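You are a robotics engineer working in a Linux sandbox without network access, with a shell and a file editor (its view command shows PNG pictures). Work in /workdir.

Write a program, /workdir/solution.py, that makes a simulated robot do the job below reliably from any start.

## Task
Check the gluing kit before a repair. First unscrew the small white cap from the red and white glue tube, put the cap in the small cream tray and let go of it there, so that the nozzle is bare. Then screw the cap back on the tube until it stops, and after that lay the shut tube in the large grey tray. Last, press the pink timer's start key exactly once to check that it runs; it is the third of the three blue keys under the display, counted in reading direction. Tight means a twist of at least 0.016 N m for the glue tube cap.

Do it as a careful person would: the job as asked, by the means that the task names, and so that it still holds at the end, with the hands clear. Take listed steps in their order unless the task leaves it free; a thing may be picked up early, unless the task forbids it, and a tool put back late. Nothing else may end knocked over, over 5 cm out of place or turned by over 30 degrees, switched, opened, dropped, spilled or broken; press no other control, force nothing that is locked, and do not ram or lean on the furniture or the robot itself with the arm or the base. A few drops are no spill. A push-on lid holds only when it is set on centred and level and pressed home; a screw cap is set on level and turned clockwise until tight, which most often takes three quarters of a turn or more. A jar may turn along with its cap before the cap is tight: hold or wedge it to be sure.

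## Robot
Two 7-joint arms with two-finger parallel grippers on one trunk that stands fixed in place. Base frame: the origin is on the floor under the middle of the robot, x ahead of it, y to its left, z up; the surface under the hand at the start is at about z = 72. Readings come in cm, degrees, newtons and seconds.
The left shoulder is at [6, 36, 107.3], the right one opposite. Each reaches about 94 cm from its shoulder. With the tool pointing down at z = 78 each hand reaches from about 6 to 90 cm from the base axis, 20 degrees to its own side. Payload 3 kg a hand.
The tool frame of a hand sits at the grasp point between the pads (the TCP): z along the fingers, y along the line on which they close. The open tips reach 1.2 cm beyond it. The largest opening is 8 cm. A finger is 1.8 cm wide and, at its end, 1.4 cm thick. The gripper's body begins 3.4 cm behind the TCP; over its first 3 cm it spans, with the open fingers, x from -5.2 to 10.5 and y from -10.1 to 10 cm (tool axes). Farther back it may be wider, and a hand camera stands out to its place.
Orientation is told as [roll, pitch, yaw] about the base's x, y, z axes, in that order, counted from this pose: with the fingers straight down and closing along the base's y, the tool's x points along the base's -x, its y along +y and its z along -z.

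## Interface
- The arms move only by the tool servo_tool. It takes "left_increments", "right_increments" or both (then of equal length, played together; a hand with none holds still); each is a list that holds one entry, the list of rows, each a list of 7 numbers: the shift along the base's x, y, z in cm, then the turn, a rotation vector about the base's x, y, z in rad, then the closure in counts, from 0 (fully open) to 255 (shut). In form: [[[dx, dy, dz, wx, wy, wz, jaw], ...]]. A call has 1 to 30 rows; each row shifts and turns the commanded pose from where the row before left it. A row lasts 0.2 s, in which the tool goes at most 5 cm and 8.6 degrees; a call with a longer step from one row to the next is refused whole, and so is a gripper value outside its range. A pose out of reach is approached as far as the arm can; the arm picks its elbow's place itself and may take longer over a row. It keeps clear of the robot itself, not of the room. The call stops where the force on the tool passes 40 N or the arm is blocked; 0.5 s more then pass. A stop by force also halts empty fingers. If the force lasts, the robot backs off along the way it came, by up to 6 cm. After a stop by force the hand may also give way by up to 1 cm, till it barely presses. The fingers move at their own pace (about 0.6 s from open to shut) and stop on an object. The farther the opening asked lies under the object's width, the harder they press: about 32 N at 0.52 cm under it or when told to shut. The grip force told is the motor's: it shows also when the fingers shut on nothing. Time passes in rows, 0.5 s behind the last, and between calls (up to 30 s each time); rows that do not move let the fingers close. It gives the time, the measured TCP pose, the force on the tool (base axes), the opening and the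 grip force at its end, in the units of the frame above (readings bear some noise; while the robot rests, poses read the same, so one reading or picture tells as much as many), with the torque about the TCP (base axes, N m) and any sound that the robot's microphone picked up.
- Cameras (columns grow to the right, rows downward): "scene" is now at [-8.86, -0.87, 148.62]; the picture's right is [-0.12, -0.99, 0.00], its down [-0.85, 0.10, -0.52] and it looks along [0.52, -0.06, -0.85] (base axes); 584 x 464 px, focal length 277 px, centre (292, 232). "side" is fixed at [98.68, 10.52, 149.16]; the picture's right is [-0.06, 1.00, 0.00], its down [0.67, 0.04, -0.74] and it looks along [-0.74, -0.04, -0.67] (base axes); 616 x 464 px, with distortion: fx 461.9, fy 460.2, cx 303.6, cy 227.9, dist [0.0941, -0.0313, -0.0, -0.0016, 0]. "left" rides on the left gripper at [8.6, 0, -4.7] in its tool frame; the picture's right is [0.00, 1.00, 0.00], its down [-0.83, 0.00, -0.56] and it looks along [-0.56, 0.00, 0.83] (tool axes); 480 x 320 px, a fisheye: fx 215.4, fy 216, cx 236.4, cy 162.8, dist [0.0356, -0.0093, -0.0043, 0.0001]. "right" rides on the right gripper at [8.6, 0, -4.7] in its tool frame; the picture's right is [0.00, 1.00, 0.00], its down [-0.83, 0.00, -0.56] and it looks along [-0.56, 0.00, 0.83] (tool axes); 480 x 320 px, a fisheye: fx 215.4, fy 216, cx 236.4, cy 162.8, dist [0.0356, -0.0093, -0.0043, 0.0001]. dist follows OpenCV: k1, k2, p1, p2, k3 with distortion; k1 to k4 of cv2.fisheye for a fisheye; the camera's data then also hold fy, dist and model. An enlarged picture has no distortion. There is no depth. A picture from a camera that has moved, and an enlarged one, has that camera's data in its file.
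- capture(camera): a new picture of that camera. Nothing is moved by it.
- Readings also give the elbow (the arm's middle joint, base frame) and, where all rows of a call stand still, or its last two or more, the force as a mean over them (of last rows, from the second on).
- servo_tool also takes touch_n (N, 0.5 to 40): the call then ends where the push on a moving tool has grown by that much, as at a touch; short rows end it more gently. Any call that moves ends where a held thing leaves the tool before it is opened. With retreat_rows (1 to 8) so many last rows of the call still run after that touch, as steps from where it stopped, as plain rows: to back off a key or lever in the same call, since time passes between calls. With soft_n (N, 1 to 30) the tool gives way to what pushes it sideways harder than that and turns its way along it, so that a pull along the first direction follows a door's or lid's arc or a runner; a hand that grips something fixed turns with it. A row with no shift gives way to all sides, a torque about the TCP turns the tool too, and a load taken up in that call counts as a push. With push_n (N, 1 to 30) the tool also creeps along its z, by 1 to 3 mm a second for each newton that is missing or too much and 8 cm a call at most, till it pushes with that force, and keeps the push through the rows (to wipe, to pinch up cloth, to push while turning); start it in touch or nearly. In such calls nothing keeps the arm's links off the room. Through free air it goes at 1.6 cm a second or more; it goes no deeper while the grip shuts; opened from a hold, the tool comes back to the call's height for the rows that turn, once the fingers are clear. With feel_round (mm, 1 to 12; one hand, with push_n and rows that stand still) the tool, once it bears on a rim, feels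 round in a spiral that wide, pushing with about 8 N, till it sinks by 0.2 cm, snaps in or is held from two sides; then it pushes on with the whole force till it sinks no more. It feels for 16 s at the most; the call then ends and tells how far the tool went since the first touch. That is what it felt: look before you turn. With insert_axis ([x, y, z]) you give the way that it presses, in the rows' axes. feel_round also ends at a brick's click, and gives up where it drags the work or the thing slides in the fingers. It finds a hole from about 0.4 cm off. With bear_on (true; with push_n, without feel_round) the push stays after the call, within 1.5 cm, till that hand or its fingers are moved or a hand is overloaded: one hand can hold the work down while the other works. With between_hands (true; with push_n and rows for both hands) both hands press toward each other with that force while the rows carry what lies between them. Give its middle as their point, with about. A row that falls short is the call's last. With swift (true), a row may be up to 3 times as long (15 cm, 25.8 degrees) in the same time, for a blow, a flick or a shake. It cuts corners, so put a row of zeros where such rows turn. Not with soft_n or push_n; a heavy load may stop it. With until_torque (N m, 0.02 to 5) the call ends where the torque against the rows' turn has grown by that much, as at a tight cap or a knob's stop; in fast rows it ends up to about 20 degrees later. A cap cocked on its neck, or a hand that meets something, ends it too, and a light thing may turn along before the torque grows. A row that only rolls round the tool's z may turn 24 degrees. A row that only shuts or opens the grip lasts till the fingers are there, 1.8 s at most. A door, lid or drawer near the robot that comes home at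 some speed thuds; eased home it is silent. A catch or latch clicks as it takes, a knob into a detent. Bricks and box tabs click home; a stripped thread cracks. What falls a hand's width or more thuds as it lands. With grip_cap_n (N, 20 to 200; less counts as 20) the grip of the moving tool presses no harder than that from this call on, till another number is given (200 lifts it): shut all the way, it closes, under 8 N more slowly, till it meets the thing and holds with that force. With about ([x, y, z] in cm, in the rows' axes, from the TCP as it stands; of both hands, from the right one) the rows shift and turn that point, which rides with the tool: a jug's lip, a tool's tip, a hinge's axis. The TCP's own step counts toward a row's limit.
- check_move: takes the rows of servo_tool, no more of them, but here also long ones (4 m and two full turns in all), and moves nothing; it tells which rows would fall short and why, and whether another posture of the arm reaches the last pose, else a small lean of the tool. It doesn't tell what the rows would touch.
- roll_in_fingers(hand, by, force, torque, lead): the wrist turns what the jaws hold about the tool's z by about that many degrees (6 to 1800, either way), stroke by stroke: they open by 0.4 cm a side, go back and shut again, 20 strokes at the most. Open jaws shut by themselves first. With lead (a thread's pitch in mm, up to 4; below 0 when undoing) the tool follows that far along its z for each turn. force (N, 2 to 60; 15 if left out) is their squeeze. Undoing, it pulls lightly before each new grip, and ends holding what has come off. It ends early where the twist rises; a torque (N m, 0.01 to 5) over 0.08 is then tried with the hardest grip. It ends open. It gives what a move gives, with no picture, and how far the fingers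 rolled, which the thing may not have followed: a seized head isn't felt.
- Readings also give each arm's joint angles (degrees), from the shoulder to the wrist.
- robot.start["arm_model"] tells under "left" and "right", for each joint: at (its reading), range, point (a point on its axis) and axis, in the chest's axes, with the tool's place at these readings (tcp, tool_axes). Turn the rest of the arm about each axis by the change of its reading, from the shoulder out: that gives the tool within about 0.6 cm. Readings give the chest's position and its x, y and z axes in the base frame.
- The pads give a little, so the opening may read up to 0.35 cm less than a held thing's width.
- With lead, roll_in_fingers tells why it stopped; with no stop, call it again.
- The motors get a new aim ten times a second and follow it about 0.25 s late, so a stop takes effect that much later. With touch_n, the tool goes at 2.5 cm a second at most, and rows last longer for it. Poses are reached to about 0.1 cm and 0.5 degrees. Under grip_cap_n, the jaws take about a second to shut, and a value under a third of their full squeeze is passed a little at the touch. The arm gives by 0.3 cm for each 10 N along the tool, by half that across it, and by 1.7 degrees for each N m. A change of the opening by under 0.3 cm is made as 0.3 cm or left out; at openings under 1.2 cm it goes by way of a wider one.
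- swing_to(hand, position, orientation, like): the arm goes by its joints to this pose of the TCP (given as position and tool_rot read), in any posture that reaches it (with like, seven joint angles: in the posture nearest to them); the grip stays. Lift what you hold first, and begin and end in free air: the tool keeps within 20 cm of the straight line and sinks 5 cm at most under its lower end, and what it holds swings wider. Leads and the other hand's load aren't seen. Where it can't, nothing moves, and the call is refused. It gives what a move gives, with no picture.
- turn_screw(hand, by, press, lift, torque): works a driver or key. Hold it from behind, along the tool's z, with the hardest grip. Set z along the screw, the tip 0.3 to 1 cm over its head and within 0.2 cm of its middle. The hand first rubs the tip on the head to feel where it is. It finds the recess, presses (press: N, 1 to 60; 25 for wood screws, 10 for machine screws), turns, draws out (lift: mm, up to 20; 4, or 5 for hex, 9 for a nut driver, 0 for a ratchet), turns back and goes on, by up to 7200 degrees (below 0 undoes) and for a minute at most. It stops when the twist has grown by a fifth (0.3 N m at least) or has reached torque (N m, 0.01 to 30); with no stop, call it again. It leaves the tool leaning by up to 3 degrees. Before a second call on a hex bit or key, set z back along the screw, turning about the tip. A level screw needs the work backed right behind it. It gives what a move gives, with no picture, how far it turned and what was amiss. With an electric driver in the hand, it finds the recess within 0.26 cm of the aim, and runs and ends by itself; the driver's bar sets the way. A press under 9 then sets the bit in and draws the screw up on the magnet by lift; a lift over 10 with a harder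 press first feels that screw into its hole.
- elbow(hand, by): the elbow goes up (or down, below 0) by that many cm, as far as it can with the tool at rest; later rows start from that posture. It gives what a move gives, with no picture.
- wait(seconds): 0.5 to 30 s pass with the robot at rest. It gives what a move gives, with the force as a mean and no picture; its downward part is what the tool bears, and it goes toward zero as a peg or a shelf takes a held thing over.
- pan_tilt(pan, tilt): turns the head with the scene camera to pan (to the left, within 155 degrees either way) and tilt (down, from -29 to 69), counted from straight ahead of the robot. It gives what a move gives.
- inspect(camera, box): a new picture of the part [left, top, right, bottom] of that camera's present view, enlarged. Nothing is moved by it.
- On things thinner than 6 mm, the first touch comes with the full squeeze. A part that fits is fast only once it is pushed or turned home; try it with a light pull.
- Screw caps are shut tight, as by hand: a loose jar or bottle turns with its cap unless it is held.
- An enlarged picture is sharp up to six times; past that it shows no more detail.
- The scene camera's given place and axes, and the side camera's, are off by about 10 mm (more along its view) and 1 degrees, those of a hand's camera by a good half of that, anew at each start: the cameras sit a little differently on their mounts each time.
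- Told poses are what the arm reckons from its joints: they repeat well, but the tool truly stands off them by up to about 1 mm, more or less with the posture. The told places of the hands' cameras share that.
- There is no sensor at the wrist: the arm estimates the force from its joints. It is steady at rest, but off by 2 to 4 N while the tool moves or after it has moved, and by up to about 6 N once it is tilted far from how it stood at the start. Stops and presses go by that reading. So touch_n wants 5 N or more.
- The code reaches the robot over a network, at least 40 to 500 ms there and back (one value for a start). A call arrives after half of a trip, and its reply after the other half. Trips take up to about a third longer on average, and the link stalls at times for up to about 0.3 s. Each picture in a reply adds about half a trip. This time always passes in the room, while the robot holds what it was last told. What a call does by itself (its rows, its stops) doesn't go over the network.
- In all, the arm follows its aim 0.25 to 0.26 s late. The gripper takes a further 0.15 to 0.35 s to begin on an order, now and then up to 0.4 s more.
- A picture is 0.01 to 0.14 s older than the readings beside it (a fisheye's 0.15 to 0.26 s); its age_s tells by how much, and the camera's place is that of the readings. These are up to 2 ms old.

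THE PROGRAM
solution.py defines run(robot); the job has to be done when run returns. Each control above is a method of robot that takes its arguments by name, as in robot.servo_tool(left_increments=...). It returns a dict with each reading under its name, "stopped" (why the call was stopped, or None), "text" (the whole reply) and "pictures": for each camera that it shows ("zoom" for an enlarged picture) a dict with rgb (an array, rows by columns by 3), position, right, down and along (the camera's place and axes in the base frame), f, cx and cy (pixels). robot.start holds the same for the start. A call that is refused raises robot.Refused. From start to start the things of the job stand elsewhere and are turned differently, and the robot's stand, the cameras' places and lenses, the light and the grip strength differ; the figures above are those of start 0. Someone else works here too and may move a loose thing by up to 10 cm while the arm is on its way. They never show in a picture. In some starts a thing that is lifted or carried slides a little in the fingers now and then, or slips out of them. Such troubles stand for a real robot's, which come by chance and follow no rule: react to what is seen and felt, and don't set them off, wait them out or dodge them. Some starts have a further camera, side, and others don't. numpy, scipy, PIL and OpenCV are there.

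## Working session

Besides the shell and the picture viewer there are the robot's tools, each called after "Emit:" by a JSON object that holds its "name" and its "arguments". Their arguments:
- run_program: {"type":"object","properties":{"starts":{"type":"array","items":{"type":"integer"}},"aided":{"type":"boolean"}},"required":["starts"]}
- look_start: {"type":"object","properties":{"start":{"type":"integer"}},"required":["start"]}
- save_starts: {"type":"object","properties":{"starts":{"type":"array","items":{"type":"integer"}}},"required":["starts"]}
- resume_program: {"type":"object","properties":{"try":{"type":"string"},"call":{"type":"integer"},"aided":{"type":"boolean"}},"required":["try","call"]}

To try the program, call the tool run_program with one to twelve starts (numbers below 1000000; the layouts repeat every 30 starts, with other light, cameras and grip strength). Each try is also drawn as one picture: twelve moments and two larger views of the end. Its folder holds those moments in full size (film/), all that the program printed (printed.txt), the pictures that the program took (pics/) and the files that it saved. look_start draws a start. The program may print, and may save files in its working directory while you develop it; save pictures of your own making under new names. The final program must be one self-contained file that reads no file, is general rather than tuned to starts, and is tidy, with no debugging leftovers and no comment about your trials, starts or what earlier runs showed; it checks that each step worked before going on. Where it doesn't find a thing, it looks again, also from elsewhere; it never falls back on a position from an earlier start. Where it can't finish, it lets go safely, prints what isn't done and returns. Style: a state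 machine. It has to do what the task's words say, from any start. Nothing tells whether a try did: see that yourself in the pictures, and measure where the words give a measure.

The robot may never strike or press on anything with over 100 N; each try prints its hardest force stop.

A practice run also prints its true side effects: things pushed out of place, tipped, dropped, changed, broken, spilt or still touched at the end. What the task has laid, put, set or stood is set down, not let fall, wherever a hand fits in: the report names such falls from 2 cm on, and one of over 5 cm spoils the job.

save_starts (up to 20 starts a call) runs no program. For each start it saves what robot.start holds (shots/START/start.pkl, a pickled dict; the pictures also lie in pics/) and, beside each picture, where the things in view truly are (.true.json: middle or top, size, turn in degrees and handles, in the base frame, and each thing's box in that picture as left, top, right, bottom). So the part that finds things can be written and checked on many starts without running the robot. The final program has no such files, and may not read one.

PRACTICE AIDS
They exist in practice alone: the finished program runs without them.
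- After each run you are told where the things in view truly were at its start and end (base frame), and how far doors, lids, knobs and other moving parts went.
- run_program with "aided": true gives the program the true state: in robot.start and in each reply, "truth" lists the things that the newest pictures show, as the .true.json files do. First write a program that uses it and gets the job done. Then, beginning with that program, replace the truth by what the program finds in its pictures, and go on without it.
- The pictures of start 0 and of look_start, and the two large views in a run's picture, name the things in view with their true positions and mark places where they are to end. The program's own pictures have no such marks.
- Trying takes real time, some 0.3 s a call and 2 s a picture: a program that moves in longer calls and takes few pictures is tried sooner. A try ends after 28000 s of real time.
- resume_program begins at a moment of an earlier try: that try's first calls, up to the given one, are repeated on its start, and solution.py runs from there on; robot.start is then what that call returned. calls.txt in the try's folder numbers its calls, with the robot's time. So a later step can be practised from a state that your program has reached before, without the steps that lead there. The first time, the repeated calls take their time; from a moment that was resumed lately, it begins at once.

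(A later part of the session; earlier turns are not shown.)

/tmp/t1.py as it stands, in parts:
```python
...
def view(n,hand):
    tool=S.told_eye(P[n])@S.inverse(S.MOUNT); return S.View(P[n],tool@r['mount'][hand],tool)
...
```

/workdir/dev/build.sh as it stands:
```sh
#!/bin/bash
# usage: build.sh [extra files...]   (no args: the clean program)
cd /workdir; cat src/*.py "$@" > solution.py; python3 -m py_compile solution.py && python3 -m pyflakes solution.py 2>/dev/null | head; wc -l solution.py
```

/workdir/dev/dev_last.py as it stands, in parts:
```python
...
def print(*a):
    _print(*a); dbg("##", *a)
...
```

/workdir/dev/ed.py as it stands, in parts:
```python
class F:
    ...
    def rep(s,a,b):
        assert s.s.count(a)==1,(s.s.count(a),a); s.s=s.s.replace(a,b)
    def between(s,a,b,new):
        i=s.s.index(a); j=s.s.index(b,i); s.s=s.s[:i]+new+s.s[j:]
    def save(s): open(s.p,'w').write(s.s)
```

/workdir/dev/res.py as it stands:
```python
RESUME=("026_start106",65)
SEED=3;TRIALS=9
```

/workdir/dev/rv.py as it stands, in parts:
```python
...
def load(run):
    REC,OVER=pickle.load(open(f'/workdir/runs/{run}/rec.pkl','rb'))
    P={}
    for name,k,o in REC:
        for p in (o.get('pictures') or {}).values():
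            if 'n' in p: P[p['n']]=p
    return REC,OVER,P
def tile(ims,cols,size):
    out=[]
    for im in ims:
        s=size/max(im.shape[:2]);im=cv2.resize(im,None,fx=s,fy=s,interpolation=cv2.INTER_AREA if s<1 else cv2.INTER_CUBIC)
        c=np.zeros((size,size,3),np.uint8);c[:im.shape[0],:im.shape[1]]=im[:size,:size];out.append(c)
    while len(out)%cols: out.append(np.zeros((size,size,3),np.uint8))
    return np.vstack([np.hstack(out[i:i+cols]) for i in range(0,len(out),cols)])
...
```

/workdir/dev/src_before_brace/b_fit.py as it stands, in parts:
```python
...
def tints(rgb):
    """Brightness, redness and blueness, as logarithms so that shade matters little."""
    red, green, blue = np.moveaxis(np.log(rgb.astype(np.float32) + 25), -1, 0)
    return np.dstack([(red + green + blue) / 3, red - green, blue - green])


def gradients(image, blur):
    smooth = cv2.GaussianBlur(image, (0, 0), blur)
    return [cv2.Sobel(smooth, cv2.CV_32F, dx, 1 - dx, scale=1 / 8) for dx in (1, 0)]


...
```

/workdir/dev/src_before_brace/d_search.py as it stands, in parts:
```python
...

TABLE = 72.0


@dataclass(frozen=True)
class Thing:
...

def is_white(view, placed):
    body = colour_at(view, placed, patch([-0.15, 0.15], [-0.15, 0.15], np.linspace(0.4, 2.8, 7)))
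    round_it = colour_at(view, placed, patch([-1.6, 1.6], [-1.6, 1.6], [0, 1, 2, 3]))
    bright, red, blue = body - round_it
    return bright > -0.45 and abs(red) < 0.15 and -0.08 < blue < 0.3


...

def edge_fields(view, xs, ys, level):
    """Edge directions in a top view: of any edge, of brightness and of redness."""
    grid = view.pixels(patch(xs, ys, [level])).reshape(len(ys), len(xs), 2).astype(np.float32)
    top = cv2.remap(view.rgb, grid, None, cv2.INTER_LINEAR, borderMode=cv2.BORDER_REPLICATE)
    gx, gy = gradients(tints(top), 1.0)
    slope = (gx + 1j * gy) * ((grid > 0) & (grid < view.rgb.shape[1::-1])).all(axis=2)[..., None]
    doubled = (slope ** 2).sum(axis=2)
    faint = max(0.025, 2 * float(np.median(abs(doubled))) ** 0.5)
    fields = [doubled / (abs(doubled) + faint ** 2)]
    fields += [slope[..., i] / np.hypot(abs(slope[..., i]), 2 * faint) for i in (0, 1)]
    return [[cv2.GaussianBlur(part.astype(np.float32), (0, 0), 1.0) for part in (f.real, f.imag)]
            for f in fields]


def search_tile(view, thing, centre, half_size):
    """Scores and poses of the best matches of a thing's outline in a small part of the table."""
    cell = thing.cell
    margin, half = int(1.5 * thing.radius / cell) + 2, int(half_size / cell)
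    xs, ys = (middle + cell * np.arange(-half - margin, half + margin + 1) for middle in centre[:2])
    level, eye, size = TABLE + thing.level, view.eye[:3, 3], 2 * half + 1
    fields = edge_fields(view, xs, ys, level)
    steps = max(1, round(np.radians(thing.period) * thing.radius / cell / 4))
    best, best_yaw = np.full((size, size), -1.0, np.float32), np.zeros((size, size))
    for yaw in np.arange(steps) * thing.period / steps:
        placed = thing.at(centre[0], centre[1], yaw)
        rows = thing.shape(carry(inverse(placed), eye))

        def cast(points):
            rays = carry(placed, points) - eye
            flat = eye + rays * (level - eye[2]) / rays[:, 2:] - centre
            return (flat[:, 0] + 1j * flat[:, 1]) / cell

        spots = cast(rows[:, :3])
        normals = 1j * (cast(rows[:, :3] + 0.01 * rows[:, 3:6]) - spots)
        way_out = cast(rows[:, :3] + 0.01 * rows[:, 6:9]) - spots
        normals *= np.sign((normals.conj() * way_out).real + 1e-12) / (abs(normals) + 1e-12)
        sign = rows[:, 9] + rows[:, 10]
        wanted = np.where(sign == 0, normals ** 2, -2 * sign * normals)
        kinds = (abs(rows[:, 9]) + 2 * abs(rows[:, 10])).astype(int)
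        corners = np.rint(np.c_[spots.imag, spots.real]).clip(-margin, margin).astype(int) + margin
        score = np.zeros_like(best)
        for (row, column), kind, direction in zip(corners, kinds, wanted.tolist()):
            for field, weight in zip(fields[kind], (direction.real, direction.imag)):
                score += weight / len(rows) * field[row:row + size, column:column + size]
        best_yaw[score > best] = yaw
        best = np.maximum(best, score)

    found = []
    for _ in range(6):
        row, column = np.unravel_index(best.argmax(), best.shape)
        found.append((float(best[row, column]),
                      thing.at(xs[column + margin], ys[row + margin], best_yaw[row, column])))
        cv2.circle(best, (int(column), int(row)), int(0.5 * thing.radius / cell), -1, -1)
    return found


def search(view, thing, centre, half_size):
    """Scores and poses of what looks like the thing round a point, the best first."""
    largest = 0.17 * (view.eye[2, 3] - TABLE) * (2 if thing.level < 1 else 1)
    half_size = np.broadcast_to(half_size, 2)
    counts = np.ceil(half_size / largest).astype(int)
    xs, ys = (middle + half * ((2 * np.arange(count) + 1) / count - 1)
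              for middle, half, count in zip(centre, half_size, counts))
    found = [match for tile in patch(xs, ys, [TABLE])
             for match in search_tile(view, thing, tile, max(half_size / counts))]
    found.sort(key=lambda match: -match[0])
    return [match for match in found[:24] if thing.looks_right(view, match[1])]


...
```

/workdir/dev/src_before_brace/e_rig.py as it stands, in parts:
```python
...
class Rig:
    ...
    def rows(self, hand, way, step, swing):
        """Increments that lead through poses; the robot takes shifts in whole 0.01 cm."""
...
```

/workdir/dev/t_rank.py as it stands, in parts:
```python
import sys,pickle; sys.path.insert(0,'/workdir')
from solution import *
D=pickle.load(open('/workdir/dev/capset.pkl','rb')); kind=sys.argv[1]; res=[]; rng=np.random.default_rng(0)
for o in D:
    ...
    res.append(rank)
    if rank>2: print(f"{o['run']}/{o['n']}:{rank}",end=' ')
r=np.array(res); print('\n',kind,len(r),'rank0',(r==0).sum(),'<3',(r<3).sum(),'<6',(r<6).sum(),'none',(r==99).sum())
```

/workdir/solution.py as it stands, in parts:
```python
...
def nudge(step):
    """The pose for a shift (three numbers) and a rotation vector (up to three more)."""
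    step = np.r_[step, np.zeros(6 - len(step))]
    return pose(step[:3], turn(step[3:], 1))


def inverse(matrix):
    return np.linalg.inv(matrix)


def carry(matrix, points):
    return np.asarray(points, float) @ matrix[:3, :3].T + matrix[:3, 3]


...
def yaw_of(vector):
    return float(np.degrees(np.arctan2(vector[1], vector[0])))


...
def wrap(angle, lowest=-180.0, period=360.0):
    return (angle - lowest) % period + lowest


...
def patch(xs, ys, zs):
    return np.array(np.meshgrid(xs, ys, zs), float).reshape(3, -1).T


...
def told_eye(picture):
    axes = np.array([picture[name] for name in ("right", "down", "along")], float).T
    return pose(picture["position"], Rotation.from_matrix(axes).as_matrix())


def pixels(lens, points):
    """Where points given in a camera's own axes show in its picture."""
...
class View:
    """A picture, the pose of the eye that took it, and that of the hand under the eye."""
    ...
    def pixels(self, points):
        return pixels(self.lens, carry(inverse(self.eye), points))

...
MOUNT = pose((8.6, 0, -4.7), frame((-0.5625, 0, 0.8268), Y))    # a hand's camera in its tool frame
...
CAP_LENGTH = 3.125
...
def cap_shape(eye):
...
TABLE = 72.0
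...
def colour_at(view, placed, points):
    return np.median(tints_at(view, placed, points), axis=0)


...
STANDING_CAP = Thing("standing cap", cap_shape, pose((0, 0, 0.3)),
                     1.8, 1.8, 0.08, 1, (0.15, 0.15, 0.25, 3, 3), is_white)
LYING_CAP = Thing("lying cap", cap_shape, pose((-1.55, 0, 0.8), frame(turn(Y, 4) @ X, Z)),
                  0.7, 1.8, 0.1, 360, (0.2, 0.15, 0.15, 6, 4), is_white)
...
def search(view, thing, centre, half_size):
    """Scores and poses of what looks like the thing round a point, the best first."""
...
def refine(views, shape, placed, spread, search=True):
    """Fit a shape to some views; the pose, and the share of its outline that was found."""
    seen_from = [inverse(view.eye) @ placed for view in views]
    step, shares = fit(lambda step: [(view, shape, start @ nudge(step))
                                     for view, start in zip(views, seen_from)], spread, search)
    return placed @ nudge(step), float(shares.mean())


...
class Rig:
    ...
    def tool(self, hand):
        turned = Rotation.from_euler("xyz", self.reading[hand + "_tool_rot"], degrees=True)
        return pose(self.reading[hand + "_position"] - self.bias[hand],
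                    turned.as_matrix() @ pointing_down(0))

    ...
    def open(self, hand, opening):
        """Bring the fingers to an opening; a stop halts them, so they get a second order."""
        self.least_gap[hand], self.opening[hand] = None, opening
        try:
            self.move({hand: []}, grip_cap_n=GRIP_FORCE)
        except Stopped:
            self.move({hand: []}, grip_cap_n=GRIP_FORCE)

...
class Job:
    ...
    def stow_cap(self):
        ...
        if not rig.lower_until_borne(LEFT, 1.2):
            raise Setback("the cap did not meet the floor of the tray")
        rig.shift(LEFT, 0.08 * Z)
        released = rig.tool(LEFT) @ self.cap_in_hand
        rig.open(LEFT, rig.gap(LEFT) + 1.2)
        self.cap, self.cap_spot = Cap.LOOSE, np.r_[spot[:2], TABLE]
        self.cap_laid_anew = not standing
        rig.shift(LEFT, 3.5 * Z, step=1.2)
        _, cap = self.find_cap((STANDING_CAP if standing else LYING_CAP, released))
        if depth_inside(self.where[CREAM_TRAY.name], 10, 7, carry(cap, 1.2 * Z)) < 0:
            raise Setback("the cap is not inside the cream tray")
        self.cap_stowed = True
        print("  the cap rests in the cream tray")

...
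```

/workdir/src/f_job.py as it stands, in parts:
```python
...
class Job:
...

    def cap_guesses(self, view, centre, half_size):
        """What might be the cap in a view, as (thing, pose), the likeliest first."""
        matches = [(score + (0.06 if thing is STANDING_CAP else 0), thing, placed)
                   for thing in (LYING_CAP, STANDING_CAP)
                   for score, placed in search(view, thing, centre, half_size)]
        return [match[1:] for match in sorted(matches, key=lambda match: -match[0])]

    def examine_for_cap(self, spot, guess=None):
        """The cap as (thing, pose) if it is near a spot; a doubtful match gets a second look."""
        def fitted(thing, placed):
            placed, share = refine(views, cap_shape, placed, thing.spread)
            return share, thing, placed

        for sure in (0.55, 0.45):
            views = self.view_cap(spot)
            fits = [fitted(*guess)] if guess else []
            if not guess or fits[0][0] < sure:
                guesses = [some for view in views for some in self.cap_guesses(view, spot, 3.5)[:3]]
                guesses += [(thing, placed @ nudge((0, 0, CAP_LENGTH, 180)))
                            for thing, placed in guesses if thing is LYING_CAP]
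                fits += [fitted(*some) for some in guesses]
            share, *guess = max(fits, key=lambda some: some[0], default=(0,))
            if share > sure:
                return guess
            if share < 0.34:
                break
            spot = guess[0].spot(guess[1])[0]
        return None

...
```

```bash
cd /workdir; cat > dev/t_col.py <<'E'
import sys,pickle; sys.path.insert(0,'/workdir')
import solution as S
from solution import *
D=pickle.load(open('/workdir/dev/capset.pkl','rb')); T=[];Fa=[]
def col(view,placed):
    body = colour_at(view, placed, patch([-0.15, 0.15], [-0.15, 0.15], np.linspace(0.4, 2.8, 7)))
    round_it = colour_at(view, placed, patch([-1.6, 1.6], [-1.6, 1.6], [0, 1, 2, 3]))
    return body-round_it
for o in D:
    if o['who']!='find_cap': continue
    p=o['pic']; tool=told_eye(p)@inverse(MOUNT); view=View(p,tool@o['mount'],tool); c=np.array(o['cap']['centre'])
    centre=np.r_[tool[:2,3]-(2,0),TABLE]
    if abs(c-centre)[:2].max()>13.5: continue
    job=Job.__new__(Job); job.where={}
    m=sorted([(s,thing,pl) for thing in (LYING_CAP,STANDING_CAP) for s,pl in search(view,thing,centre,14)],key=lambda m:-m[0])
    tr=[x for x in m if np.linalg.norm(carry(x[2],1.3*Z)[:2]-c[:2])<1.3][:1]; fa=[x for x in m if np.linalg.norm(carry(x[2],1.3*Z)[:2]-c[:2])>2.5][:4]
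    for x in tr: T.append([int(o['run']),x[0],*col(view,x[2])])
    for x in fa: Fa.append([int(o['run']),x[0],*col(view,x[2])])
np.set_printoptions(precision=3,suppress=True)
for n,A in(('true',np.array(T)),('false',np.array(Fa))):
    print(n,len(A)); print(np.percentile(A[:,1:],[0,5,25,50,75,95],axis=0))
A=np.array(T); print(A[np.argsort(A[:,4])[:8]])
E
python3 dev/t_col.py
```

```text
true 47
[[ 0.365 -0.328 -0.016 -0.003]
 [ 0.423 -0.04  -0.012  0.011]
 [ 0.503  0.152 -0.007  0.059]
 [ 0.578  0.241 -0.004  0.071]
 [ 0.628  0.383 -0.002  0.082]
 [ 0.834  0.451  0.001  0.115]]
false 204
[[ 0.397 -0.447 -0.081 -0.043]
 [ 0.417 -0.399 -0.009 -0.028]
 [ 0.438 -0.247 -0.001 -0.003]
 [ 0.464 -0.086  0.004  0.003]
 [ 0.507  0.005  0.007  0.018]
 [ 0.629  0.124  0.013  0.046]]
[[42.     0.6    0.134  0.002 -0.003]
 [43.     0.441  0.132 -0.003  0.006]
 [41.     0.52  -0.056  0.006  0.01 ]
 [40.     0.586 -0.328 -0.001  0.014]
 [39.     0.504 -0.004  0.001  0.016]
 [22.     0.398  0.102 -0.004  0.017]
 [43.     0.516  0.033  0.001  0.041]
 [43.     0.365  0.338 -0.003  0.048]]
```

```bash
cd /workdir; python3 - <<'E'
import sys; sys.path.insert(0,'dev')
from ed import F
f=F('src/d_search.py')
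f.between('def is_white','FLAT = ','''def cap_colour(view, placed):
    """How a cap differs from what lies round it: in brightness, in redness, in blueness."""
    body = colour_at(view, placed, patch([-0.15, 0.15], [-0.15, 0.15], np.linspace(0.4, 2.8, 7)))
    return body - colour_at(view, placed, patch([-1.6, 1.6], [-1.6, 1.6], [0, 1, 2, 3]))


def is_white(view, placed):
    bright, red, blue = cap_colour(view, placed)
    return bright > -0.45 and abs(red) < 0.15 and -0.08 < blue < 0.3


''')
f.rep("def search_tile(view, thing, centre, half_size):","def search_tile(view, thing, centre, half_size, count):")
f.rep("    for _ in range(6):\n        row, column","    for _ in range(count):\n        row, column")
f.rep("def search(view, thing, centre, half_size):","def search(view, thing, centre, half_size, per_tile=6):")
f.rep("max(half_size / counts))]","max(half_size / counts), per_tile)]")
f.rep("found[:24]","found[:4 * per_tile]")
f.save()
f=F('src/f_job.py')
f.between('    def cap_guesses','    def examine_for_cap','''    def cap_guesses(self, view, centre, half_size):
        """What might be the cap in a view, as (thing, pose), the likeliest first."""
        def merit(score, thing, placed):
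            cooler = np.clip(cap_colour(view, placed)[2], 0, 0.06)      # than a cream tray's rim
            return score + 3 * cooler + 0.06 * (thing is STANDING_CAP)

        matches = [(score, thing, placed) for thing in (LYING_CAP, STANDING_CAP)
                   for score, placed in search(view, thing, centre, half_size, per_tile=16)]
        return [match[1:] for match in sorted(matches, key=lambda match: -merit(*match))]

''')
f.save()
E
dev/build.sh; time (python3 dev/t_rank.py find_cap > /tmp/a & python3 dev/t_rank.py view_cap > /tmp/b; wait); cat /tmp/a /tmp/b
```

```text
1868 solution.py
038/22:99 038/32:13 038/50:6 043/35:5 
 find_cap 51 rank0 40 <3 47 <6 48 none 1
022/17:3 023/15:99 034/16:3 038/51:10 039/5:8 040/28:99 040/52:99 040/68:99 040/89:19 040/91:15 040/96:99 040/97:99 041/15:11 041/34:99 041/36:99 042/20:99 042/51:5 043/5:99 
 view_cap 109 rank0 68 <3 91 <6 94 none 10
real	0m22.621s
user	0m37.767s
sys	0m1.078s
```

```bash
cd /workdir; python3 - <<'E'
import sys,pickle,cv2; sys.path.insert(0,'dev'); sys.path.insert(0,'.')
from rv import tile
from solution import *
D=pickle.load(open('dev/capset.pkl','rb')); want="038/22 038/32 023/15 038/51 040/28 040/52 040/68 040/96 041/34 042/20 043/5 039/5".split(); ims=[]
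for w in want:
    o=[o for o in D if f"{o['run']}/{o['n']}"==w][0]; im=o['pic']['rgb'][:,:,::-1].copy(); p=o['pic']; tool=told_eye(p)@inverse(MOUNT); view=View(p,tool@o['mount'],tool)
    u,v=view.pixels([o['cap']['centre']])[0]; cv2.circle(im,(int(u),int(v)),3,(0,0,255),-1); cv2.putText(im,w,(4,20),0,.7,(0,255,255),2); ims.append(im)
cv2.imwrite('v/r.png',tile(ims,4,330))
E
```

```text
(no output)
```

View /workdir/v/r.png

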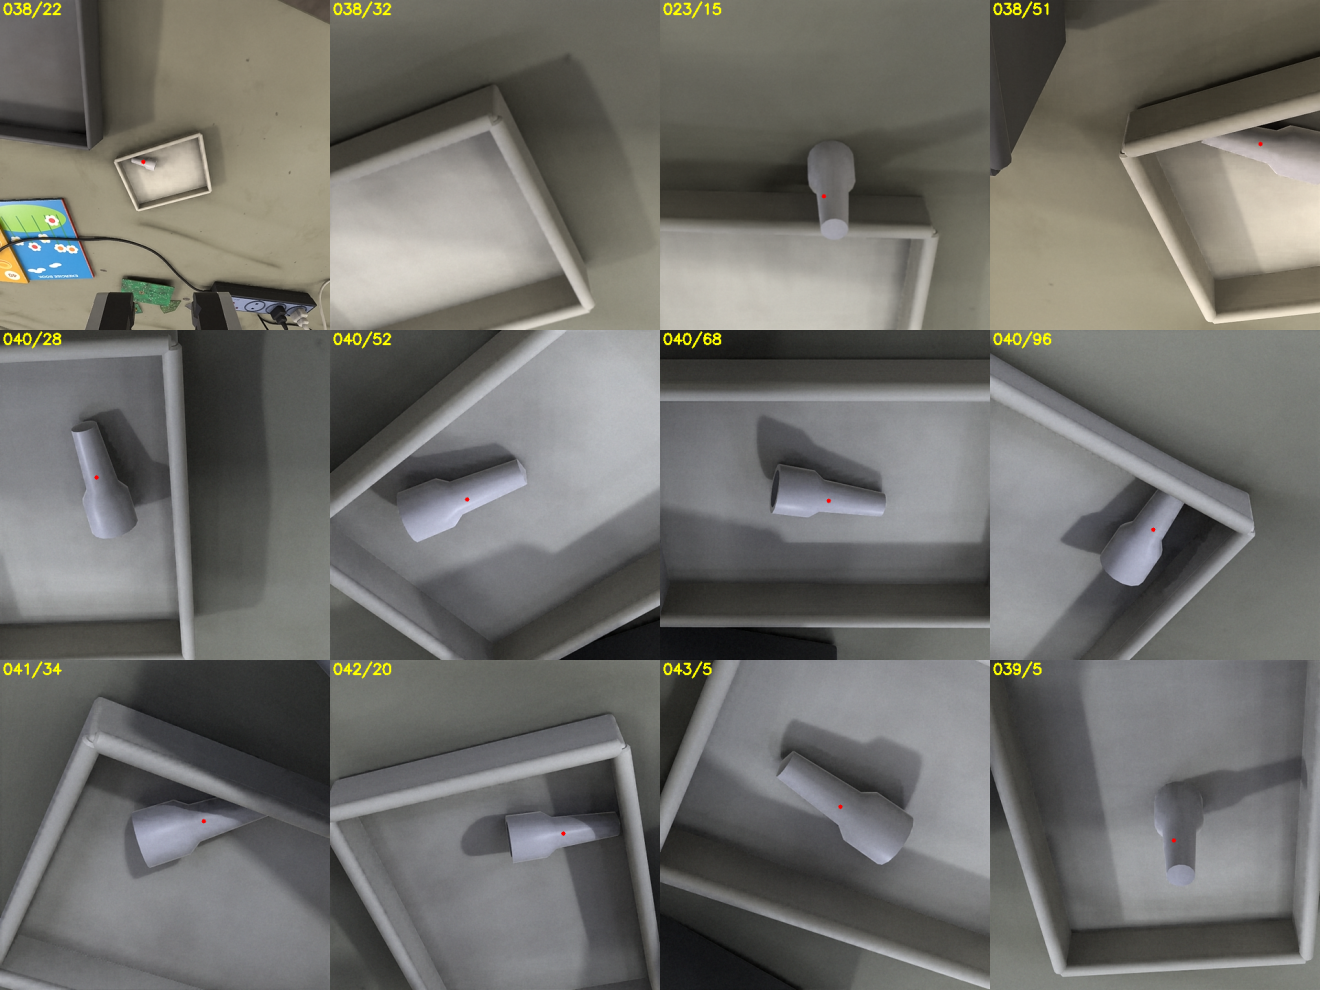

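```bash
cd /workdir; cat > dev/t_exam.py <<'E'
import sys,pickle,time; sys.path.insert(0,'/workdir')
from solution import *
D=[o for o in pickle.load(open('/workdir/dev/capset.pkl','rb')) if o['who']=='view_cap']; part=int(sys.argv[1]); res=Counter(); i=0; pairs=[]
while i+1<len(D):
    a,b=D[i],D[i+1]
    if b['n']==a['n']+1 and np.linalg.norm((told_eye(a['pic'])@inverse(MOUNT)-told_eye(b['pic'])@inverse(MOUNT))[:3,3])<0.5: pairs.append((a,b)); i+=2
    else: i+=1
for a,b in pairs[part::2]:
    views=[View(o['pic'],told_eye(o['pic'])@inverse(MOUNT)@o['mount'],told_eye(o['pic'])@inverse(MOUNT)) for o in(a,b)]
    spot=np.r_[views[0].tool[:2,3],TABLE]; c=np.array(a['cap']['centre']); d=np.linalg.norm((c-spot)[:2])
    job=Job.__new__(Job); job.where={}; best=[]
    def fitted(thing, placed):
        placed, share = refine(views, cap_shape, placed, thing.spread); return share, thing, placed
    guesses = [some for view in views for some in job.cap_guesses(view, spot, 3.5)[:3]]
    guesses += [(thing, placed @ nudge((0, 0, CAP_LENGTH, 180))) for thing, placed in guesses if thing is LYING_CAP]
    share,thing,placed=max([fitted(*g) for g in guesses],key=lambda s:s[0],default=(0,None,np.eye(4)))
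    right=np.linalg.norm(carry(placed,1.56*Z)[:2]-c[:2])<0.7 and (thing is LYING_CAP)==(a['cap']['tilt']>45) and (thing is not LYING_CAP or abs(wrap(yaw_of(placed[:3,2])-a['cap']['yaw']-90,-90,180))<20)
    k=('near' if d<1.2 else 'off' if d<3.2 else 'away','right' if right else 'wrong','sure' if share>.55 else 'again' if share>.34 else 'no'); res[k]+=1
    if d<3.2 and (not right or share<.34) or (not right and share>.45): print(f"{a['run']}/{a['n']} d{d:.1f} s{share:.2f} e{np.linalg.norm(carry(placed,1.56*Z)[:2]-c[:2]):.1f};",end=' ')
print(); print(sorted(res.items()))
E
time (python3 dev/t_exam.py 0 > /tmp/a & python3 dev/t_exam.py 1 > /tmp/b; wait); cat /tmp/a /tmp/b
```

```text
038/23 d2.9 s0.26 e2.0; 038/57 d2.3 s0.33 e0.3; 040/40 d1.3 s0.37 e1.0; 040/93 d0.6 s0.25 e1.4; 042/3 d1.0 s0.35 e1.1; 
[(('away', 'wrong', 'again'), 1), (('away', 'wrong', 'no'), 22), (('near', 'right', 'again'), 3), (('near', 'right', 'sure'), 45), (('near', 'wrong', 'again'), 1), (('near', 'wrong', 'no'), 1), (('off', 'right', 'again'), 3), (('off', 'right', 'no'), 1), (('off', 'right', 'sure'), 6), (('off', 'wrong', 'again'), 1), (('off', 'wrong', 'no'), 1)]
023/15 d0.3 s0.16 e0.4; 038/45 d2.9 s0.24 e2.2; 038/51 d2.8 s0.29 e1.9; 040/96 d1.3 s0.25 e1.3; 042/21 d0.4 s0.34 e0.7; 
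[(('away', 'right', 'no'), 1), (('away', 'right', 'sure'), 2), (('away', 'wrong', 'no'), 18), (('near', 'right', 'again'), 3), (('near', 'right', 'no'), 2), (('near', 'right', 'sure'), 45), (('off', 'right', 'again'), 2), (('off', 'right', 'sure'), 8), (('off', 'wrong', 'no'), 3)]
real	0m59.127s
user	1m55.893s
sys	0m0.538s
```

```bash
cd /workdir; sed -i 's/n < 6:/n < 7:/; s/n += 4/n += 2/' dev/exp_wall.py; printf 'RESUME=("026_start106",65)\nSEED=4;TRIALS=9\n' > dev/res.py; dev/build.sh dev/hooks.py dev/res.py dev/exp_wall.py
```

```text
1981 solution.py
```

Emit:
{"name": "resume_program", "arguments": {"try": "026_start106", "call": 65, "aided": true}}

```text
start 106: the program ran to its end; ended at 460 s after 320 calls; force stops 0; side effects: glue tube is still touched; picture: runs/044_start106/film.png
truly, at the start (base frame, cm): glue tube middle [43.0, 9.9, 72.8], turned -90.0 degrees; glue tube cap middle [36.8, 9.8, 73.3], turned -90.0 degrees; screw tray top [51.3, -0.1, 72.2], turned -165.0 degrees; scrap tray top [46.3, -20.9, 72.2], turned 89.0 degrees; timer start key middle [55.4, 30.0, 74.3], slid to -0.0 (shut 0.0, open 0.2); timer minute key middle [55.4, 34.0, 74.3], slid to -0.0 (shut 0.0, open 0.2); timer second key middle [55.4, 32.0, 74.3], slid to -0.0 (shut 0.0, open 0.2); pink kitchen timer middle [58.0, 32.0, 74.3], turned -90.0 degrees; test lamp cord middle [73.2, 36.9, 74.7]; scrap tray middle [46.3, -20.9, 74.5], turned 89.0 degrees; screw tray middle [51.3, -0.1, 72.9], turned -165.0 degrees; test lamp plug middle [78.4, 28.0, 76.5], turned -86.0 degrees; soldering iron plug middle [78.8, 23.0, 76.5], turned -86.0 degrees; power strip middle [79.1, 19.2, 73.6], turned -86.0 degrees; test lamp holder middle [77.0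, 55.0, 75.1], turned -90.0 degrees; power strip switch middle [79.6, 11.8, 75.4], turned to -0.0 degrees (shut 0.0, open 24.0)
truly, at the end (base frame, cm): glue tube middle [47.5, -46.6, 86.7], turned 164.0 degrees; glue tube cap middle [53.6, 0.8, 72.8], turned 25.0 degrees; screw tray top [49.4, 0.7, 72.2], turned -172.0 degrees; scrap tray top [46.3, -20.9, 72.2], turned 89.0 degrees; screw tray middle [49.4, 0.7, 72.9], turned -172.0 degrees; scrap tray middle [46.3, -20.9, 74.5], turned 89.0 degrees; blue mains tester middle [66.5, -42.6, 72.7], turned -87.0 degrees; power strip switch middle [79.6, 11.8, 75.4], turned to -0.0 degrees (shut 0.0, open 24.0); red-ringed circuit board middle [83.5, -5.1, 72.7], turned -84.0 degrees; timer second key middle [55.4, 32.0, 74.3], slid to -0.0 (shut 0.0, open 0.2); pink kitchen timer middle [58.0, 32.0, 74.3], turned -90.0 degrees; power strip middle [79.1, 19.2, 73.6], turned -86.0 degrees; timer minute key middle [55.4, 34.0, 74.3], slid to -0.0 (shut 0.0, open 0.2); soldering iron plug middle [78.8, 23.0, 76.5], turned -86.0 degrees; blue notebook cover middle [75.5, -26.4, 72.5], turned to -0.0 degrees (shut 0.0, open 180.0); blue notebook middle [75.6, -26.5, 72.2], turned -72.0 degrees
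truly, parts that move: timer start key slides from 0 (shut) to 2 (open) mm: -0 at the start, -0 to -0 on the way, -0 at the end; timer minute key slides from 0 (shut) to 2 (open) mm: -0 at the start, -0 to -0 on the way, -0 at the end; timer second key slides from 0 (shut) to 2 (open) mm: -0 at the start, -0 to -0 on the way, -0 at the end; power strip switch turns from 0 (shut) to 24 (open) degrees: -0 at the start, -0 to -0 on the way, -0 at the end; blue notebook cover turns from 0 (shut) to 180 (open) degrees: -0 at the start, -0 to -0 on the way, -0 at the end; yellow notebook cover turns from 0 (shut) to 180 (open) degrees: -0 at the start, -0 to -0 on the way, -0 at the end
0 -> UPRIGHT visits 1 6 s
  placed tray [51.3, -0.1] -165 cap [ 1.2 -0.9] axis 6 tilt 97
     the cap is not to be seen tray [51.3, -0.1] -165 cap [ 1.2 -0.9] axis 6 tilt 97
1 -> CROSSWISE visits 4 189 s
  placed tray [51.3, -0.1] -165 cap [-4.2 -1.5] axis 99 tilt 97
     the fingers could not get round the cap  tray [51.3, -0.1] -165 cap [-4.2 -1.4] axis 99 tilt 97
     the fingers could not get round the cap  tray [51.3, 0.0] -165 cap [-4.2 -1.3] axis 99 tilt 97
     the fingers could not get round the cap  tray [51.6, -0.2] -172 cap [-3.9 -0.4] axis -69 tilt 97
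     the fingers could not get round the cap  tray [51.3, 0.1] 179 cap [-4.1  0.9] axis -65 tilt 97
     the fingers could not get round the cap  tray [50.3, 0.7] -176 cap [-3.8  1. ] axis -72 tilt 97
     the fingers could not get round the cap  tray [50.3, 0.3] -175 cap [-4.4  0.9] axis -69 tilt 97
     the fingers could not get round the cap  tray [49.4, 0.7] -172 cap [-4.2  0.5] axis -73 tilt 97
2 -> LOOSE visits 7 161 s
```

```bash
cd /workdir; d=runs/044_start106; f() { sed 's/| R.*Mz [-0-9.]*//; s/{.stops so far.*//; s/tube \[[^]]*\] t[0-9]* y[-0-9.]*//; s/(the readings are.*//' | cut -c1-130; }; g() { awk '/refine<fitted/{split($0,a,"sh"); s=s a[2]; next} {if(s){print "    fits" s; s=""} print}'; }; n=$(grep -n "## 0 ->" $d/dbg.txt | cut -d: -f1); sed -n "$n,\$p" $d/dbg.txt | f | grep -v "^[0-9]* [0-9.]* \(spin\|go<view\)" | g | sed -n 11,24p; echo ....; n=$(grep -n "## 1 ->" $d/dbg.txt | cut -d: -f1); sed -n "$n,\$p" $d/dbg.txt | f | grep "drag\|##\|grasp\|pick_cap" | grep -v "^[0-9]* [0-9.]* go<drag" | head -44; python3 dev/rv.py 044_start106 pic 2 3 4 
```

```text
79 109.5 go<find_cap L L [53.36  0.31 93.06] y-24 j19 g 2.64 F [-0.3  0.3  0. ]   
80 pic 2 left look<find_cap   cap [49.9, 0.5, 72.8] t97 y111.0
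81 111.6 go<find_cap L L [50.81  1.05 84.03] y10 j54 g 2.64 F [ 0.5 -0.5  1.2]   
83 pic 3 left look<view_cap   cap [49.9, 0.5, 72.8] t97 y111.0
85 pic 4 left look<view_cap   cap [49.9, 0.5, 72.8] t97 y111.0
    fits [0.15 0.06] [0.21 0.24] [0.06 0.08] [0.23 0.02] [0.26 0.41] [0.08 0.13] [0.12 0.04] [0.23 0.33] [0.05 0.04] [0.23 0.29] [0.12 0.11] [0.05 0.04]
86 117.1 go<find_cap L L [45.85 -0.59 83.98] y10 j60 g 2.64 F [-0.4  0.   1.2]   
88 pic 5 left look<view_cap   cap [49.9, 0.5, 72.8] t97 y111.0
90 pic 6 left look<view_cap   cap [49.9, 0.5, 72.8] t97 y111.0
    fits [0.11 0.08] [0.14 0.15] [0.17 0.07] [0.16 0.07] [0.07 0.2 ] [0.18 0.16] [0.17 0.17] [0.25 0.2 ] [0.05 0.13] [0.2  0.16] [0.27 0.26]
91 121.3 go<make_room R L [45.89 -0.56 80.52] y-50 j10 g 2.64 F [ 0.  -0.3 -0.3]   
92 123.5 go<find_cap L L [ 37.43 -11.95  84.  ] y10 j77 g 2.64 F [ 0.1 -1.  -1. ]   
94 pic 7 left look<view_cap   cap [49.9, 0.5, 72.8] t97 y111.0
96 pic 8 left look<view_cap   cap [49.9, 0.5, 72.8] t97 y111.0
....
## 1 -> CROSSWISE visits 4 189 s
##   placed tray [51.3, -0.1] -165 cap [-4.2 -1.5] axis 99 tilt 97
251 308.9 open<drag L L [54.77  2.78 80.59] y-50 j19 g 7.3 F [-0.3 -1.   0.5]   
253 312.4 drag<drag_cap_clear L L [52.67 -1.28 75.19] y-15 j59 g 7.3 F [-1.  -0.3  8.8]  stopped in row 7 (left hand): the force o
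254 313.4 drag<drag_cap_clear  L [52.68 -1.27 75.22] y-15 j59 g 7.3 F [0.2 0.6 0.7]   
255 314.7 shift<drag L L [52.63 -1.51 75.23] y-15 j60 g 6.69 F [-0.1  0.8  1.2]   
256 316.0 shift<drag L L [52.59 -1.84 75.22] y-15 j60 g 6.1 F [-0.3  0.4  1.4]   
257 317.2 shift<drag L L [52.46 -2.13 75.21] y-15 j60 g 5.49 F [0.4 0.5 1.2]   
258 318.5 shift<drag L L [52.4  -2.4  75.23] y-15 j60 g 4.88 F [0.3 0.7 0.6]   
259 319.8 shift<drag L L [52.33 -2.69 75.23] y-15 j60 g 4.29 F [0.6 0.3 0.7]   
260 320.7 shift<drag L L [52.28 -2.71 79.19] y-15 j58 g 4.29 F [ 0.4 -0.6 -0.5]   
##      the fingers could not get round the cap  tray [51.3, -0.1] -165 cap [-4.2 -1.4] axis 99 tilt 97
267 327.2 open<drag L L [54.31  0.27 80.48] y-75 j-3 g 6.73 F [-0.1 -0.2 -0.1]   
269 331.3 drag<drag_cap_clear L L [53.3  -1.24 75.12] y-15 j59 g 6.73 F [-0.9 -0.9  0.4]  stopped in row 6 (left hand): the force 
270 332.4 drag<drag_cap_clear  L [53.34 -1.23 75.17] y-15 j59 g 6.73 F [-0.7 -0.8  0.2]   
271 333.7 shift<drag L L [53.28 -1.49 75.18] y-15 j59 g 6.14 F [-0.5 -0.7 -0.4]   
272 334.9 shift<drag L L [53.15 -1.77 75.2 ] y-15 j59 g 5.53 F [-0.3 -0.3 -0.8]   
273 336.2 shift<drag L L [53.1  -2.06 75.18] y-15 j59 g 4.92 F [-0.4 -0.8  0. ]   
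274 337.5 shift<drag L L [53.01 -2.41 75.19] y-15 j59 g 4.33 F [ 0.3  0.  -0.2]   
275 338.7 shift<drag L L [52.93 -2.61 75.19] y-15 j59 g 3.72 F [ 0.5 -0.3  0. ]   
276 339.7 shift<drag L L [52.94 -2.62 79.22] y-15 j57 g 3.72 F [ 0.8 -0.7 -0.5]   
##      the fingers could not get round the cap  tray [51.3, 0.0] -165 cap [-4.2 -1.3] axis 99 tilt 97
283 345.3 open<drag L L [54.36  0.14 80.55] y-75 j-3 g 7.22 F [ 0.3 -0.8 -0. ]   
285 349.4 drag<drag_cap_clear L L [52.81 -1.13 74.75] y-15 j60 g 7.22 F [ 0.2 -0.8 -0.4]   
290 355.4 shift<drag L L [52.75 -1.37 74.36] y-15 j60 g 6.67 F [-0.5  2.   5.9]   
291 356.6 shift<drag L L [52.65 -1.71 74.36] y-15 j60 g 6.1 F [-0.5  0.7  6.8]   
292 357.9 shift<drag L L [52.55 -1.98 74.15] y-15 j60 g 5.49 F [-1.1  0.2  0.8]   
293 359.2 shift<drag L L [52.48 -2.32 74.15] y-15 j60 g 4.88 F [-1.2 -0.2  0.8]   
294 360.4 shift<drag L L [52.41 -2.61 74.17] y-15 j60 g 4.29 F [-1.   0.1  0.5]   
295 361.4 shift<drag L L [52.32 -2.66 78.18] y-15 j59 g 4.29 F [-0.5 -0.1  0.2]   
##      the fingers could not get round the cap  tray [51.6, -0.2] -172 cap [-3.9 -0.4] axis -69 tilt 97
302 366.8 open<drag L L [54.43  0.21 80.56] y-75 j-3 g 5.28 F [ 0.6 -1.  -0.3]   
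304 371.0 drag<drag_cap_clear L L [54.21 -1.76 74.87] y-15 j57 g 5.28 F [-0.2  0.4 -1.1]   
309 376.9 shift<drag L L [54.18 -1.96 74.44] y-15 j58 g 4.73 F [0.7 2.  4.3]   
310 378.2 shift<drag L L [54.15 -2.23 74.48] y-15 j58 g 4.28 F [0.8 2.6 4.2]   
311 379.5 shift<drag L L [53.93 -2.51 74.44] y-15 j58 g 3.76 F [-1.  -0.2  4.1]   
312 380.8 shift<drag L L [53.9  -2.78 74.47] y-15 j58 g 3.29 F [-1.8  1.   6.3]   
313 382.0 shift<drag L L [53.84 -2.99 74.45] y-15 j59 g 2.79 F [-2.4  0.8  6.9]   
314 383.0 shift<drag L L [53.85 -2.92 78.25] y-15 j57 g 2.77 F [-0.1 -0.5 -0.4]   
##      the fingers could not get round the cap  tray [51.3, 0.1] 179 cap [-4.1  0.9] axis -65 tilt 97
321 389.5 open<drag L L [54.91 -0.99 80.49] y-75 j-3 g 6.76 F [ 1.2 -0.   0.5]   
323 393.6 drag<drag_cap_clear L L [51.68  3.05 74.84] y-135 j-54 g 6.76 F [ 0.7 -0.5  0.7]   
328 399.6 shift<drag L L [51.61  3.15 74.35] y-135 j-53 g 6.35 F [ 1.  -0.9  4.7]   
329 400.9 shift<drag L L [51.46  3.23 74.38] y-135 j-53 g 5.99 F [ 2.2 -0.8  4.9]   
```

View /workdir/v/r.png

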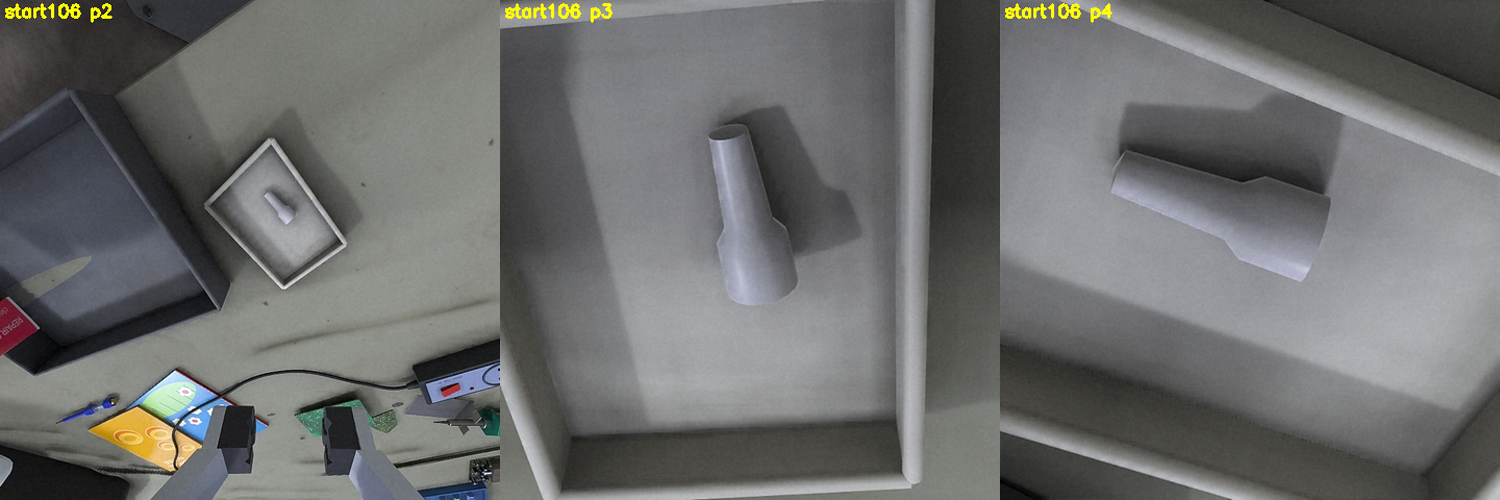

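```bash
cd /workdir; dev/build.sh; python3 dev/capset.py >/dev/null; cat > dev/t_g.py <<'E'
import sys,pickle,cv2; sys.path.insert(0,'dev'); sys.path.insert(0,'.')
from rv import tile
from solution import *
D=pickle.load(open('dev/capset.pkl','rb')); ims=[]
for w in sys.argv[1:]:
    o=[o for o in D if f"{o['run']}/{o['n']}"==w][0]; im=o['pic']['rgb'][:,:,::-1].copy(); p=o['pic']; tool=told_eye(p)@inverse(MOUNT); view=View(p,tool@o['mount'],tool)
    job=Job.__new__(Job); spot=np.r_[tool[:2,3],TABLE]; print(w,im.shape,[(round(s,2),np.round(cap_colour(view,pl)[2],3)) for s,pl in search(view,LYING_CAP,spot,3.5,16)[:4]])
    for (thing,pl),col in zip(job.cap_guesses(view,spot,3.5)[:3],((0,0,255),(0,255,0),(255,0,0))):
        for u,v in view.pixels(carry(pl,cap_shape(carry(inverse(pl),view.eye[:3,3]))[:,:3])): cv2.circle(im,(int(u),int(v)),2,col,-1)
    cv2.putText(im,w,(4,20),0,.7,(0,255,255),2); ims.append(im)
cv2.imwrite('v/r.png',tile(ims,3,440))
E
python3 dev/t_g.py 044/3 044/4 040/28 040/52 040/68 043/5
```

```text
1868 solution.py
044/3 (480, 480, 3) [(0.58, np.float32(-0.008)), (0.46, np.float32(0.035)), (0.43, np.float32(0.015)), (0.43, np.float32(-0.028))]
044/4 (480, 480, 3) [(0.64, np.float32(-0.002)), (0.4, np.float32(0.014)), (0.39, np.float32(0.014)), (0.38, np.float32(0.004))]
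040/28 (480, 480, 3) [(0.49, np.float32(0.017)), (0.46, np.float32(-0.046)), (0.46, np.float32(0.037)), (0.44, np.float32(0.021))]
040/52 (480, 480, 3) [(0.47, np.float32(0.007)), (0.43, np.float32(0.072)), (0.4, np.float32(0.008)), (0.37, np.float32(0.007))]
040/68 (480, 480, 3) [(0.51, np.float32(0.043)), (0.43, np.float32(0.034)), (0.42, np.float32(0.001)), (0.36, np.float32(0.008))]
043/5 (480, 480, 3) [(0.62, np.float32(-0.012)), (0.53, np.float32(-0.051)), (0.51, np.float32(0.026)), (0.47, np.float32(0.042))]
```

View /workdir/v/r.png

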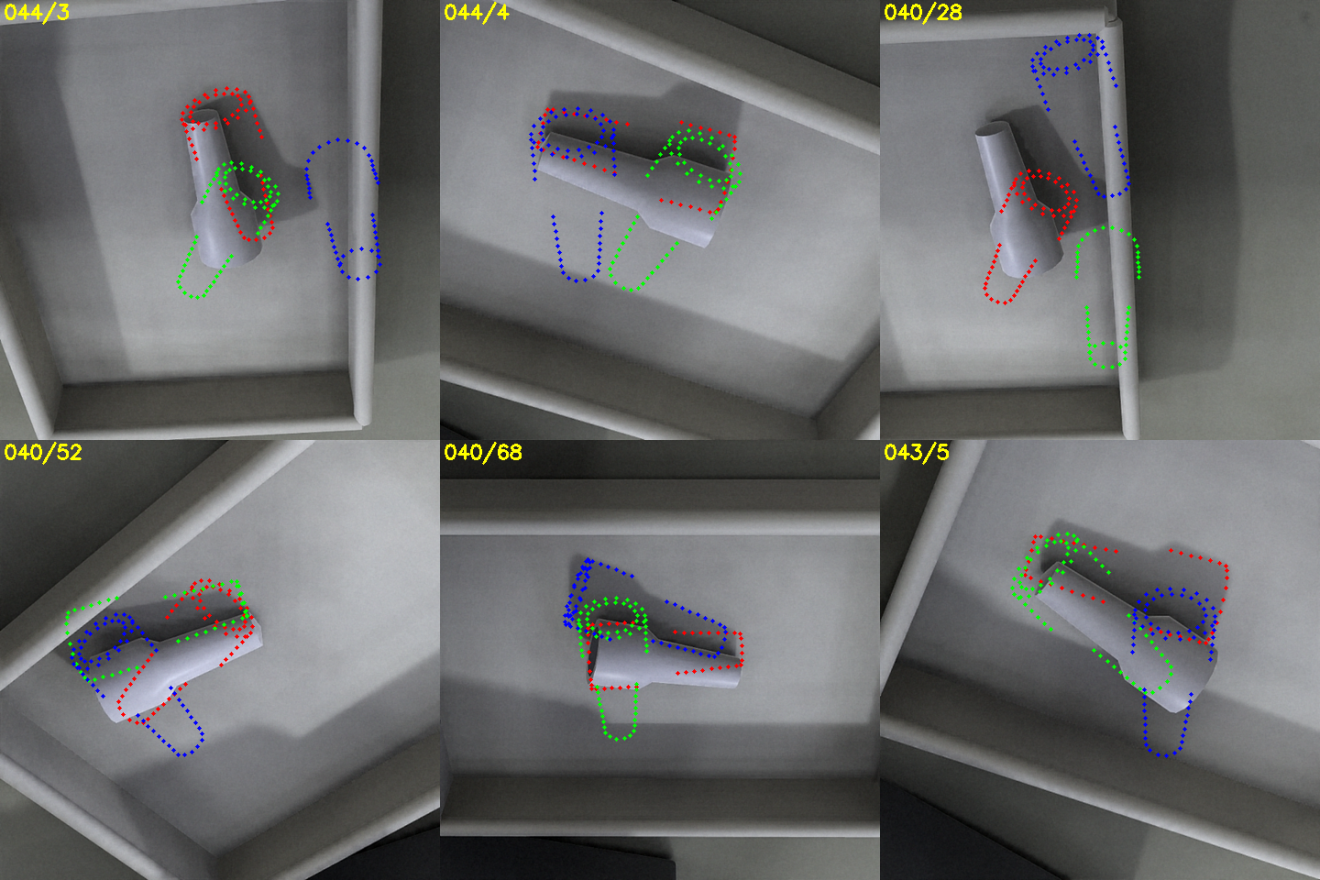

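```bash
cd /workdir; python3 - <<'E'
import sys; sys.path.insert(0,'dev')
from ed import F
f=F('src/d_search.py')
f.between('def cap_colour','FLAT = ','''def is_white(view, placed):
    bright, red, blue = colour_at(view, placed, IN_CAP) - colour_at(view, placed, ROUND_CAP)
    return bright > -0.45 and abs(red) < 0.15 and -0.08 < blue < 0.3


''')
f.rep('''TABLE = 72.0
''','''TABLE = 72.0
IN_CAP = patch([-0.15, 0.15], [-0.15, 0.15], np.linspace(0.4, 2.8, 7))
ROUND_CAP = patch([-1.6, 1.6], [-1.6, 1.6], [0, 1, 2, 3])
''')
f.between('def edge_fields','    slope = ','''def edge_fields(view, xs, ys, level):
    """Edge directions in a top view (of any edge, of brightness, of redness), and its blueness."""
    grid = view.pixels(patch(xs, ys, [level])).reshape(len(ys), len(xs), 2).astype(np.float32)
    top = tints(cv2.remap(view.rgb, grid, None, cv2.INTER_LINEAR, borderMode=cv2.BORDER_REPLICATE))
    gx, gy = gradients(top, 1.0)
''')
f.rep('''            for f in fields]
''','''            for f in fields], top[..., 2]
''')
f.rep("    fields = edge_fields(view","    fields, blueness = edge_fields(view")
f.rep('''        spots = cast(rows[:, :3])
''','''        def windows(spots):
            """For each spot, the part of a field that it covers as the thing is moved about."""
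            corners = np.rint(np.c_[spots.imag, spots.real]).clip(-margin, margin).astype(int)
            return [np.s_[row:row + size, column:column + size] for row, column in corners + margin]

        spots = cast(rows[:, :3])
''')
f.between('        corners = np.rint(np.c_[spots.imag, spots.real]).clip(-margin, margin).astype(int) + margin','        best_yaw[score > best]','''        score = np.zeros_like(best)
        for window, kind, direction in zip(windows(spots), kinds, wanted.tolist()):
            for field, weight in zip(fields[kind], (direction.real, direction.imag)):
                score += weight / len(rows) * field[window]
        if thing.shape is cap_shape:        # its cool white tells it from shadows and cream rims
            inside, outside = (np.mean([blueness[window] for window in windows(cast(points))], 0)
                               for points in (IN_CAP, ROUND_CAP))
            score += HUE * (inside - outside).clip(-0.03, 0.07)
''')
f.rep('''TABLE = 72.0
''','''TABLE = 72.0
HUE = 4
''')
f.save()
f=F('src/f_job.py')
f.between('    def cap_guesses','    def examine_for_cap','''    def cap_guesses(self, view, centre, half_size):
        """What might be the cap in a view, as (thing, pose), the likeliest first."""
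        matches = [(score + (0.06 if thing is STANDING_CAP else 0), thing, placed)
                   for thing in (LYING_CAP, STANDING_CAP)
                   for score, placed in search(view, thing, centre, half_size)]
        return [match[1:] for match in sorted(matches, key=lambda match: -match[0])]

''')
f.save()
f=F('src/d_search.py')
f.rep("def search_tile(view, thing, centre, half_size, count):","def search_tile(view, thing, centre, half_size):")
f.rep("    for _ in range(count):\n        row, column","    for _ in range(6):\n        row, column")
f.rep("def search(view, thing, centre, half_size, per_tile=6):","def search(view, thing, centre, half_size):")
f.rep("max(half_size / counts), per_tile)]","max(half_size / counts))]")
f.rep("found[:4 * per_tile]","found[:24]")
f.save()
E
for h in 4 7; do sed -i "s/^HUE = .*/HUE = $h/" src/d_search.py; dev/build.sh;  (python3 dev/t_rank.py find_cap > /tmp/a & python3 dev/t_rank.py view_cap > /tmp/b; wait); cat /tmp/a /tmp/b; done
```

```text
1870 solution.py
038/32:3 
 find_cap 54 rank0 46 <3 53 <6 54 none 0
023/15:5 034/16:4 038/51:5 039/5:7 039/8:3 040/1:3 040/52:99 040/68:99 040/89:99 040/91:99 040/96:99 040/97:99 041/34:99 041/36:99 042/20:99 043/5:99 044/88:99 
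 view_cap 123 rank0 77 <3 106 <6 111 none 11
1870 solution.py
039/4:6 
 find_cap 54 rank0 48 <3 53 <6 53 none 0
023/15:5 034/16:4 039/5:5 040/28:99 040/52:99 040/68:99 040/89:6 040/91:99 040/96:99 040/97:99 040/106:99 041/36:99 042/4:99 042/20:99 043/5:99 043/26:99 043/40:99 044/88:99 
 view_cap 123 rank0 72 <3 105 <6 108 none 14
```

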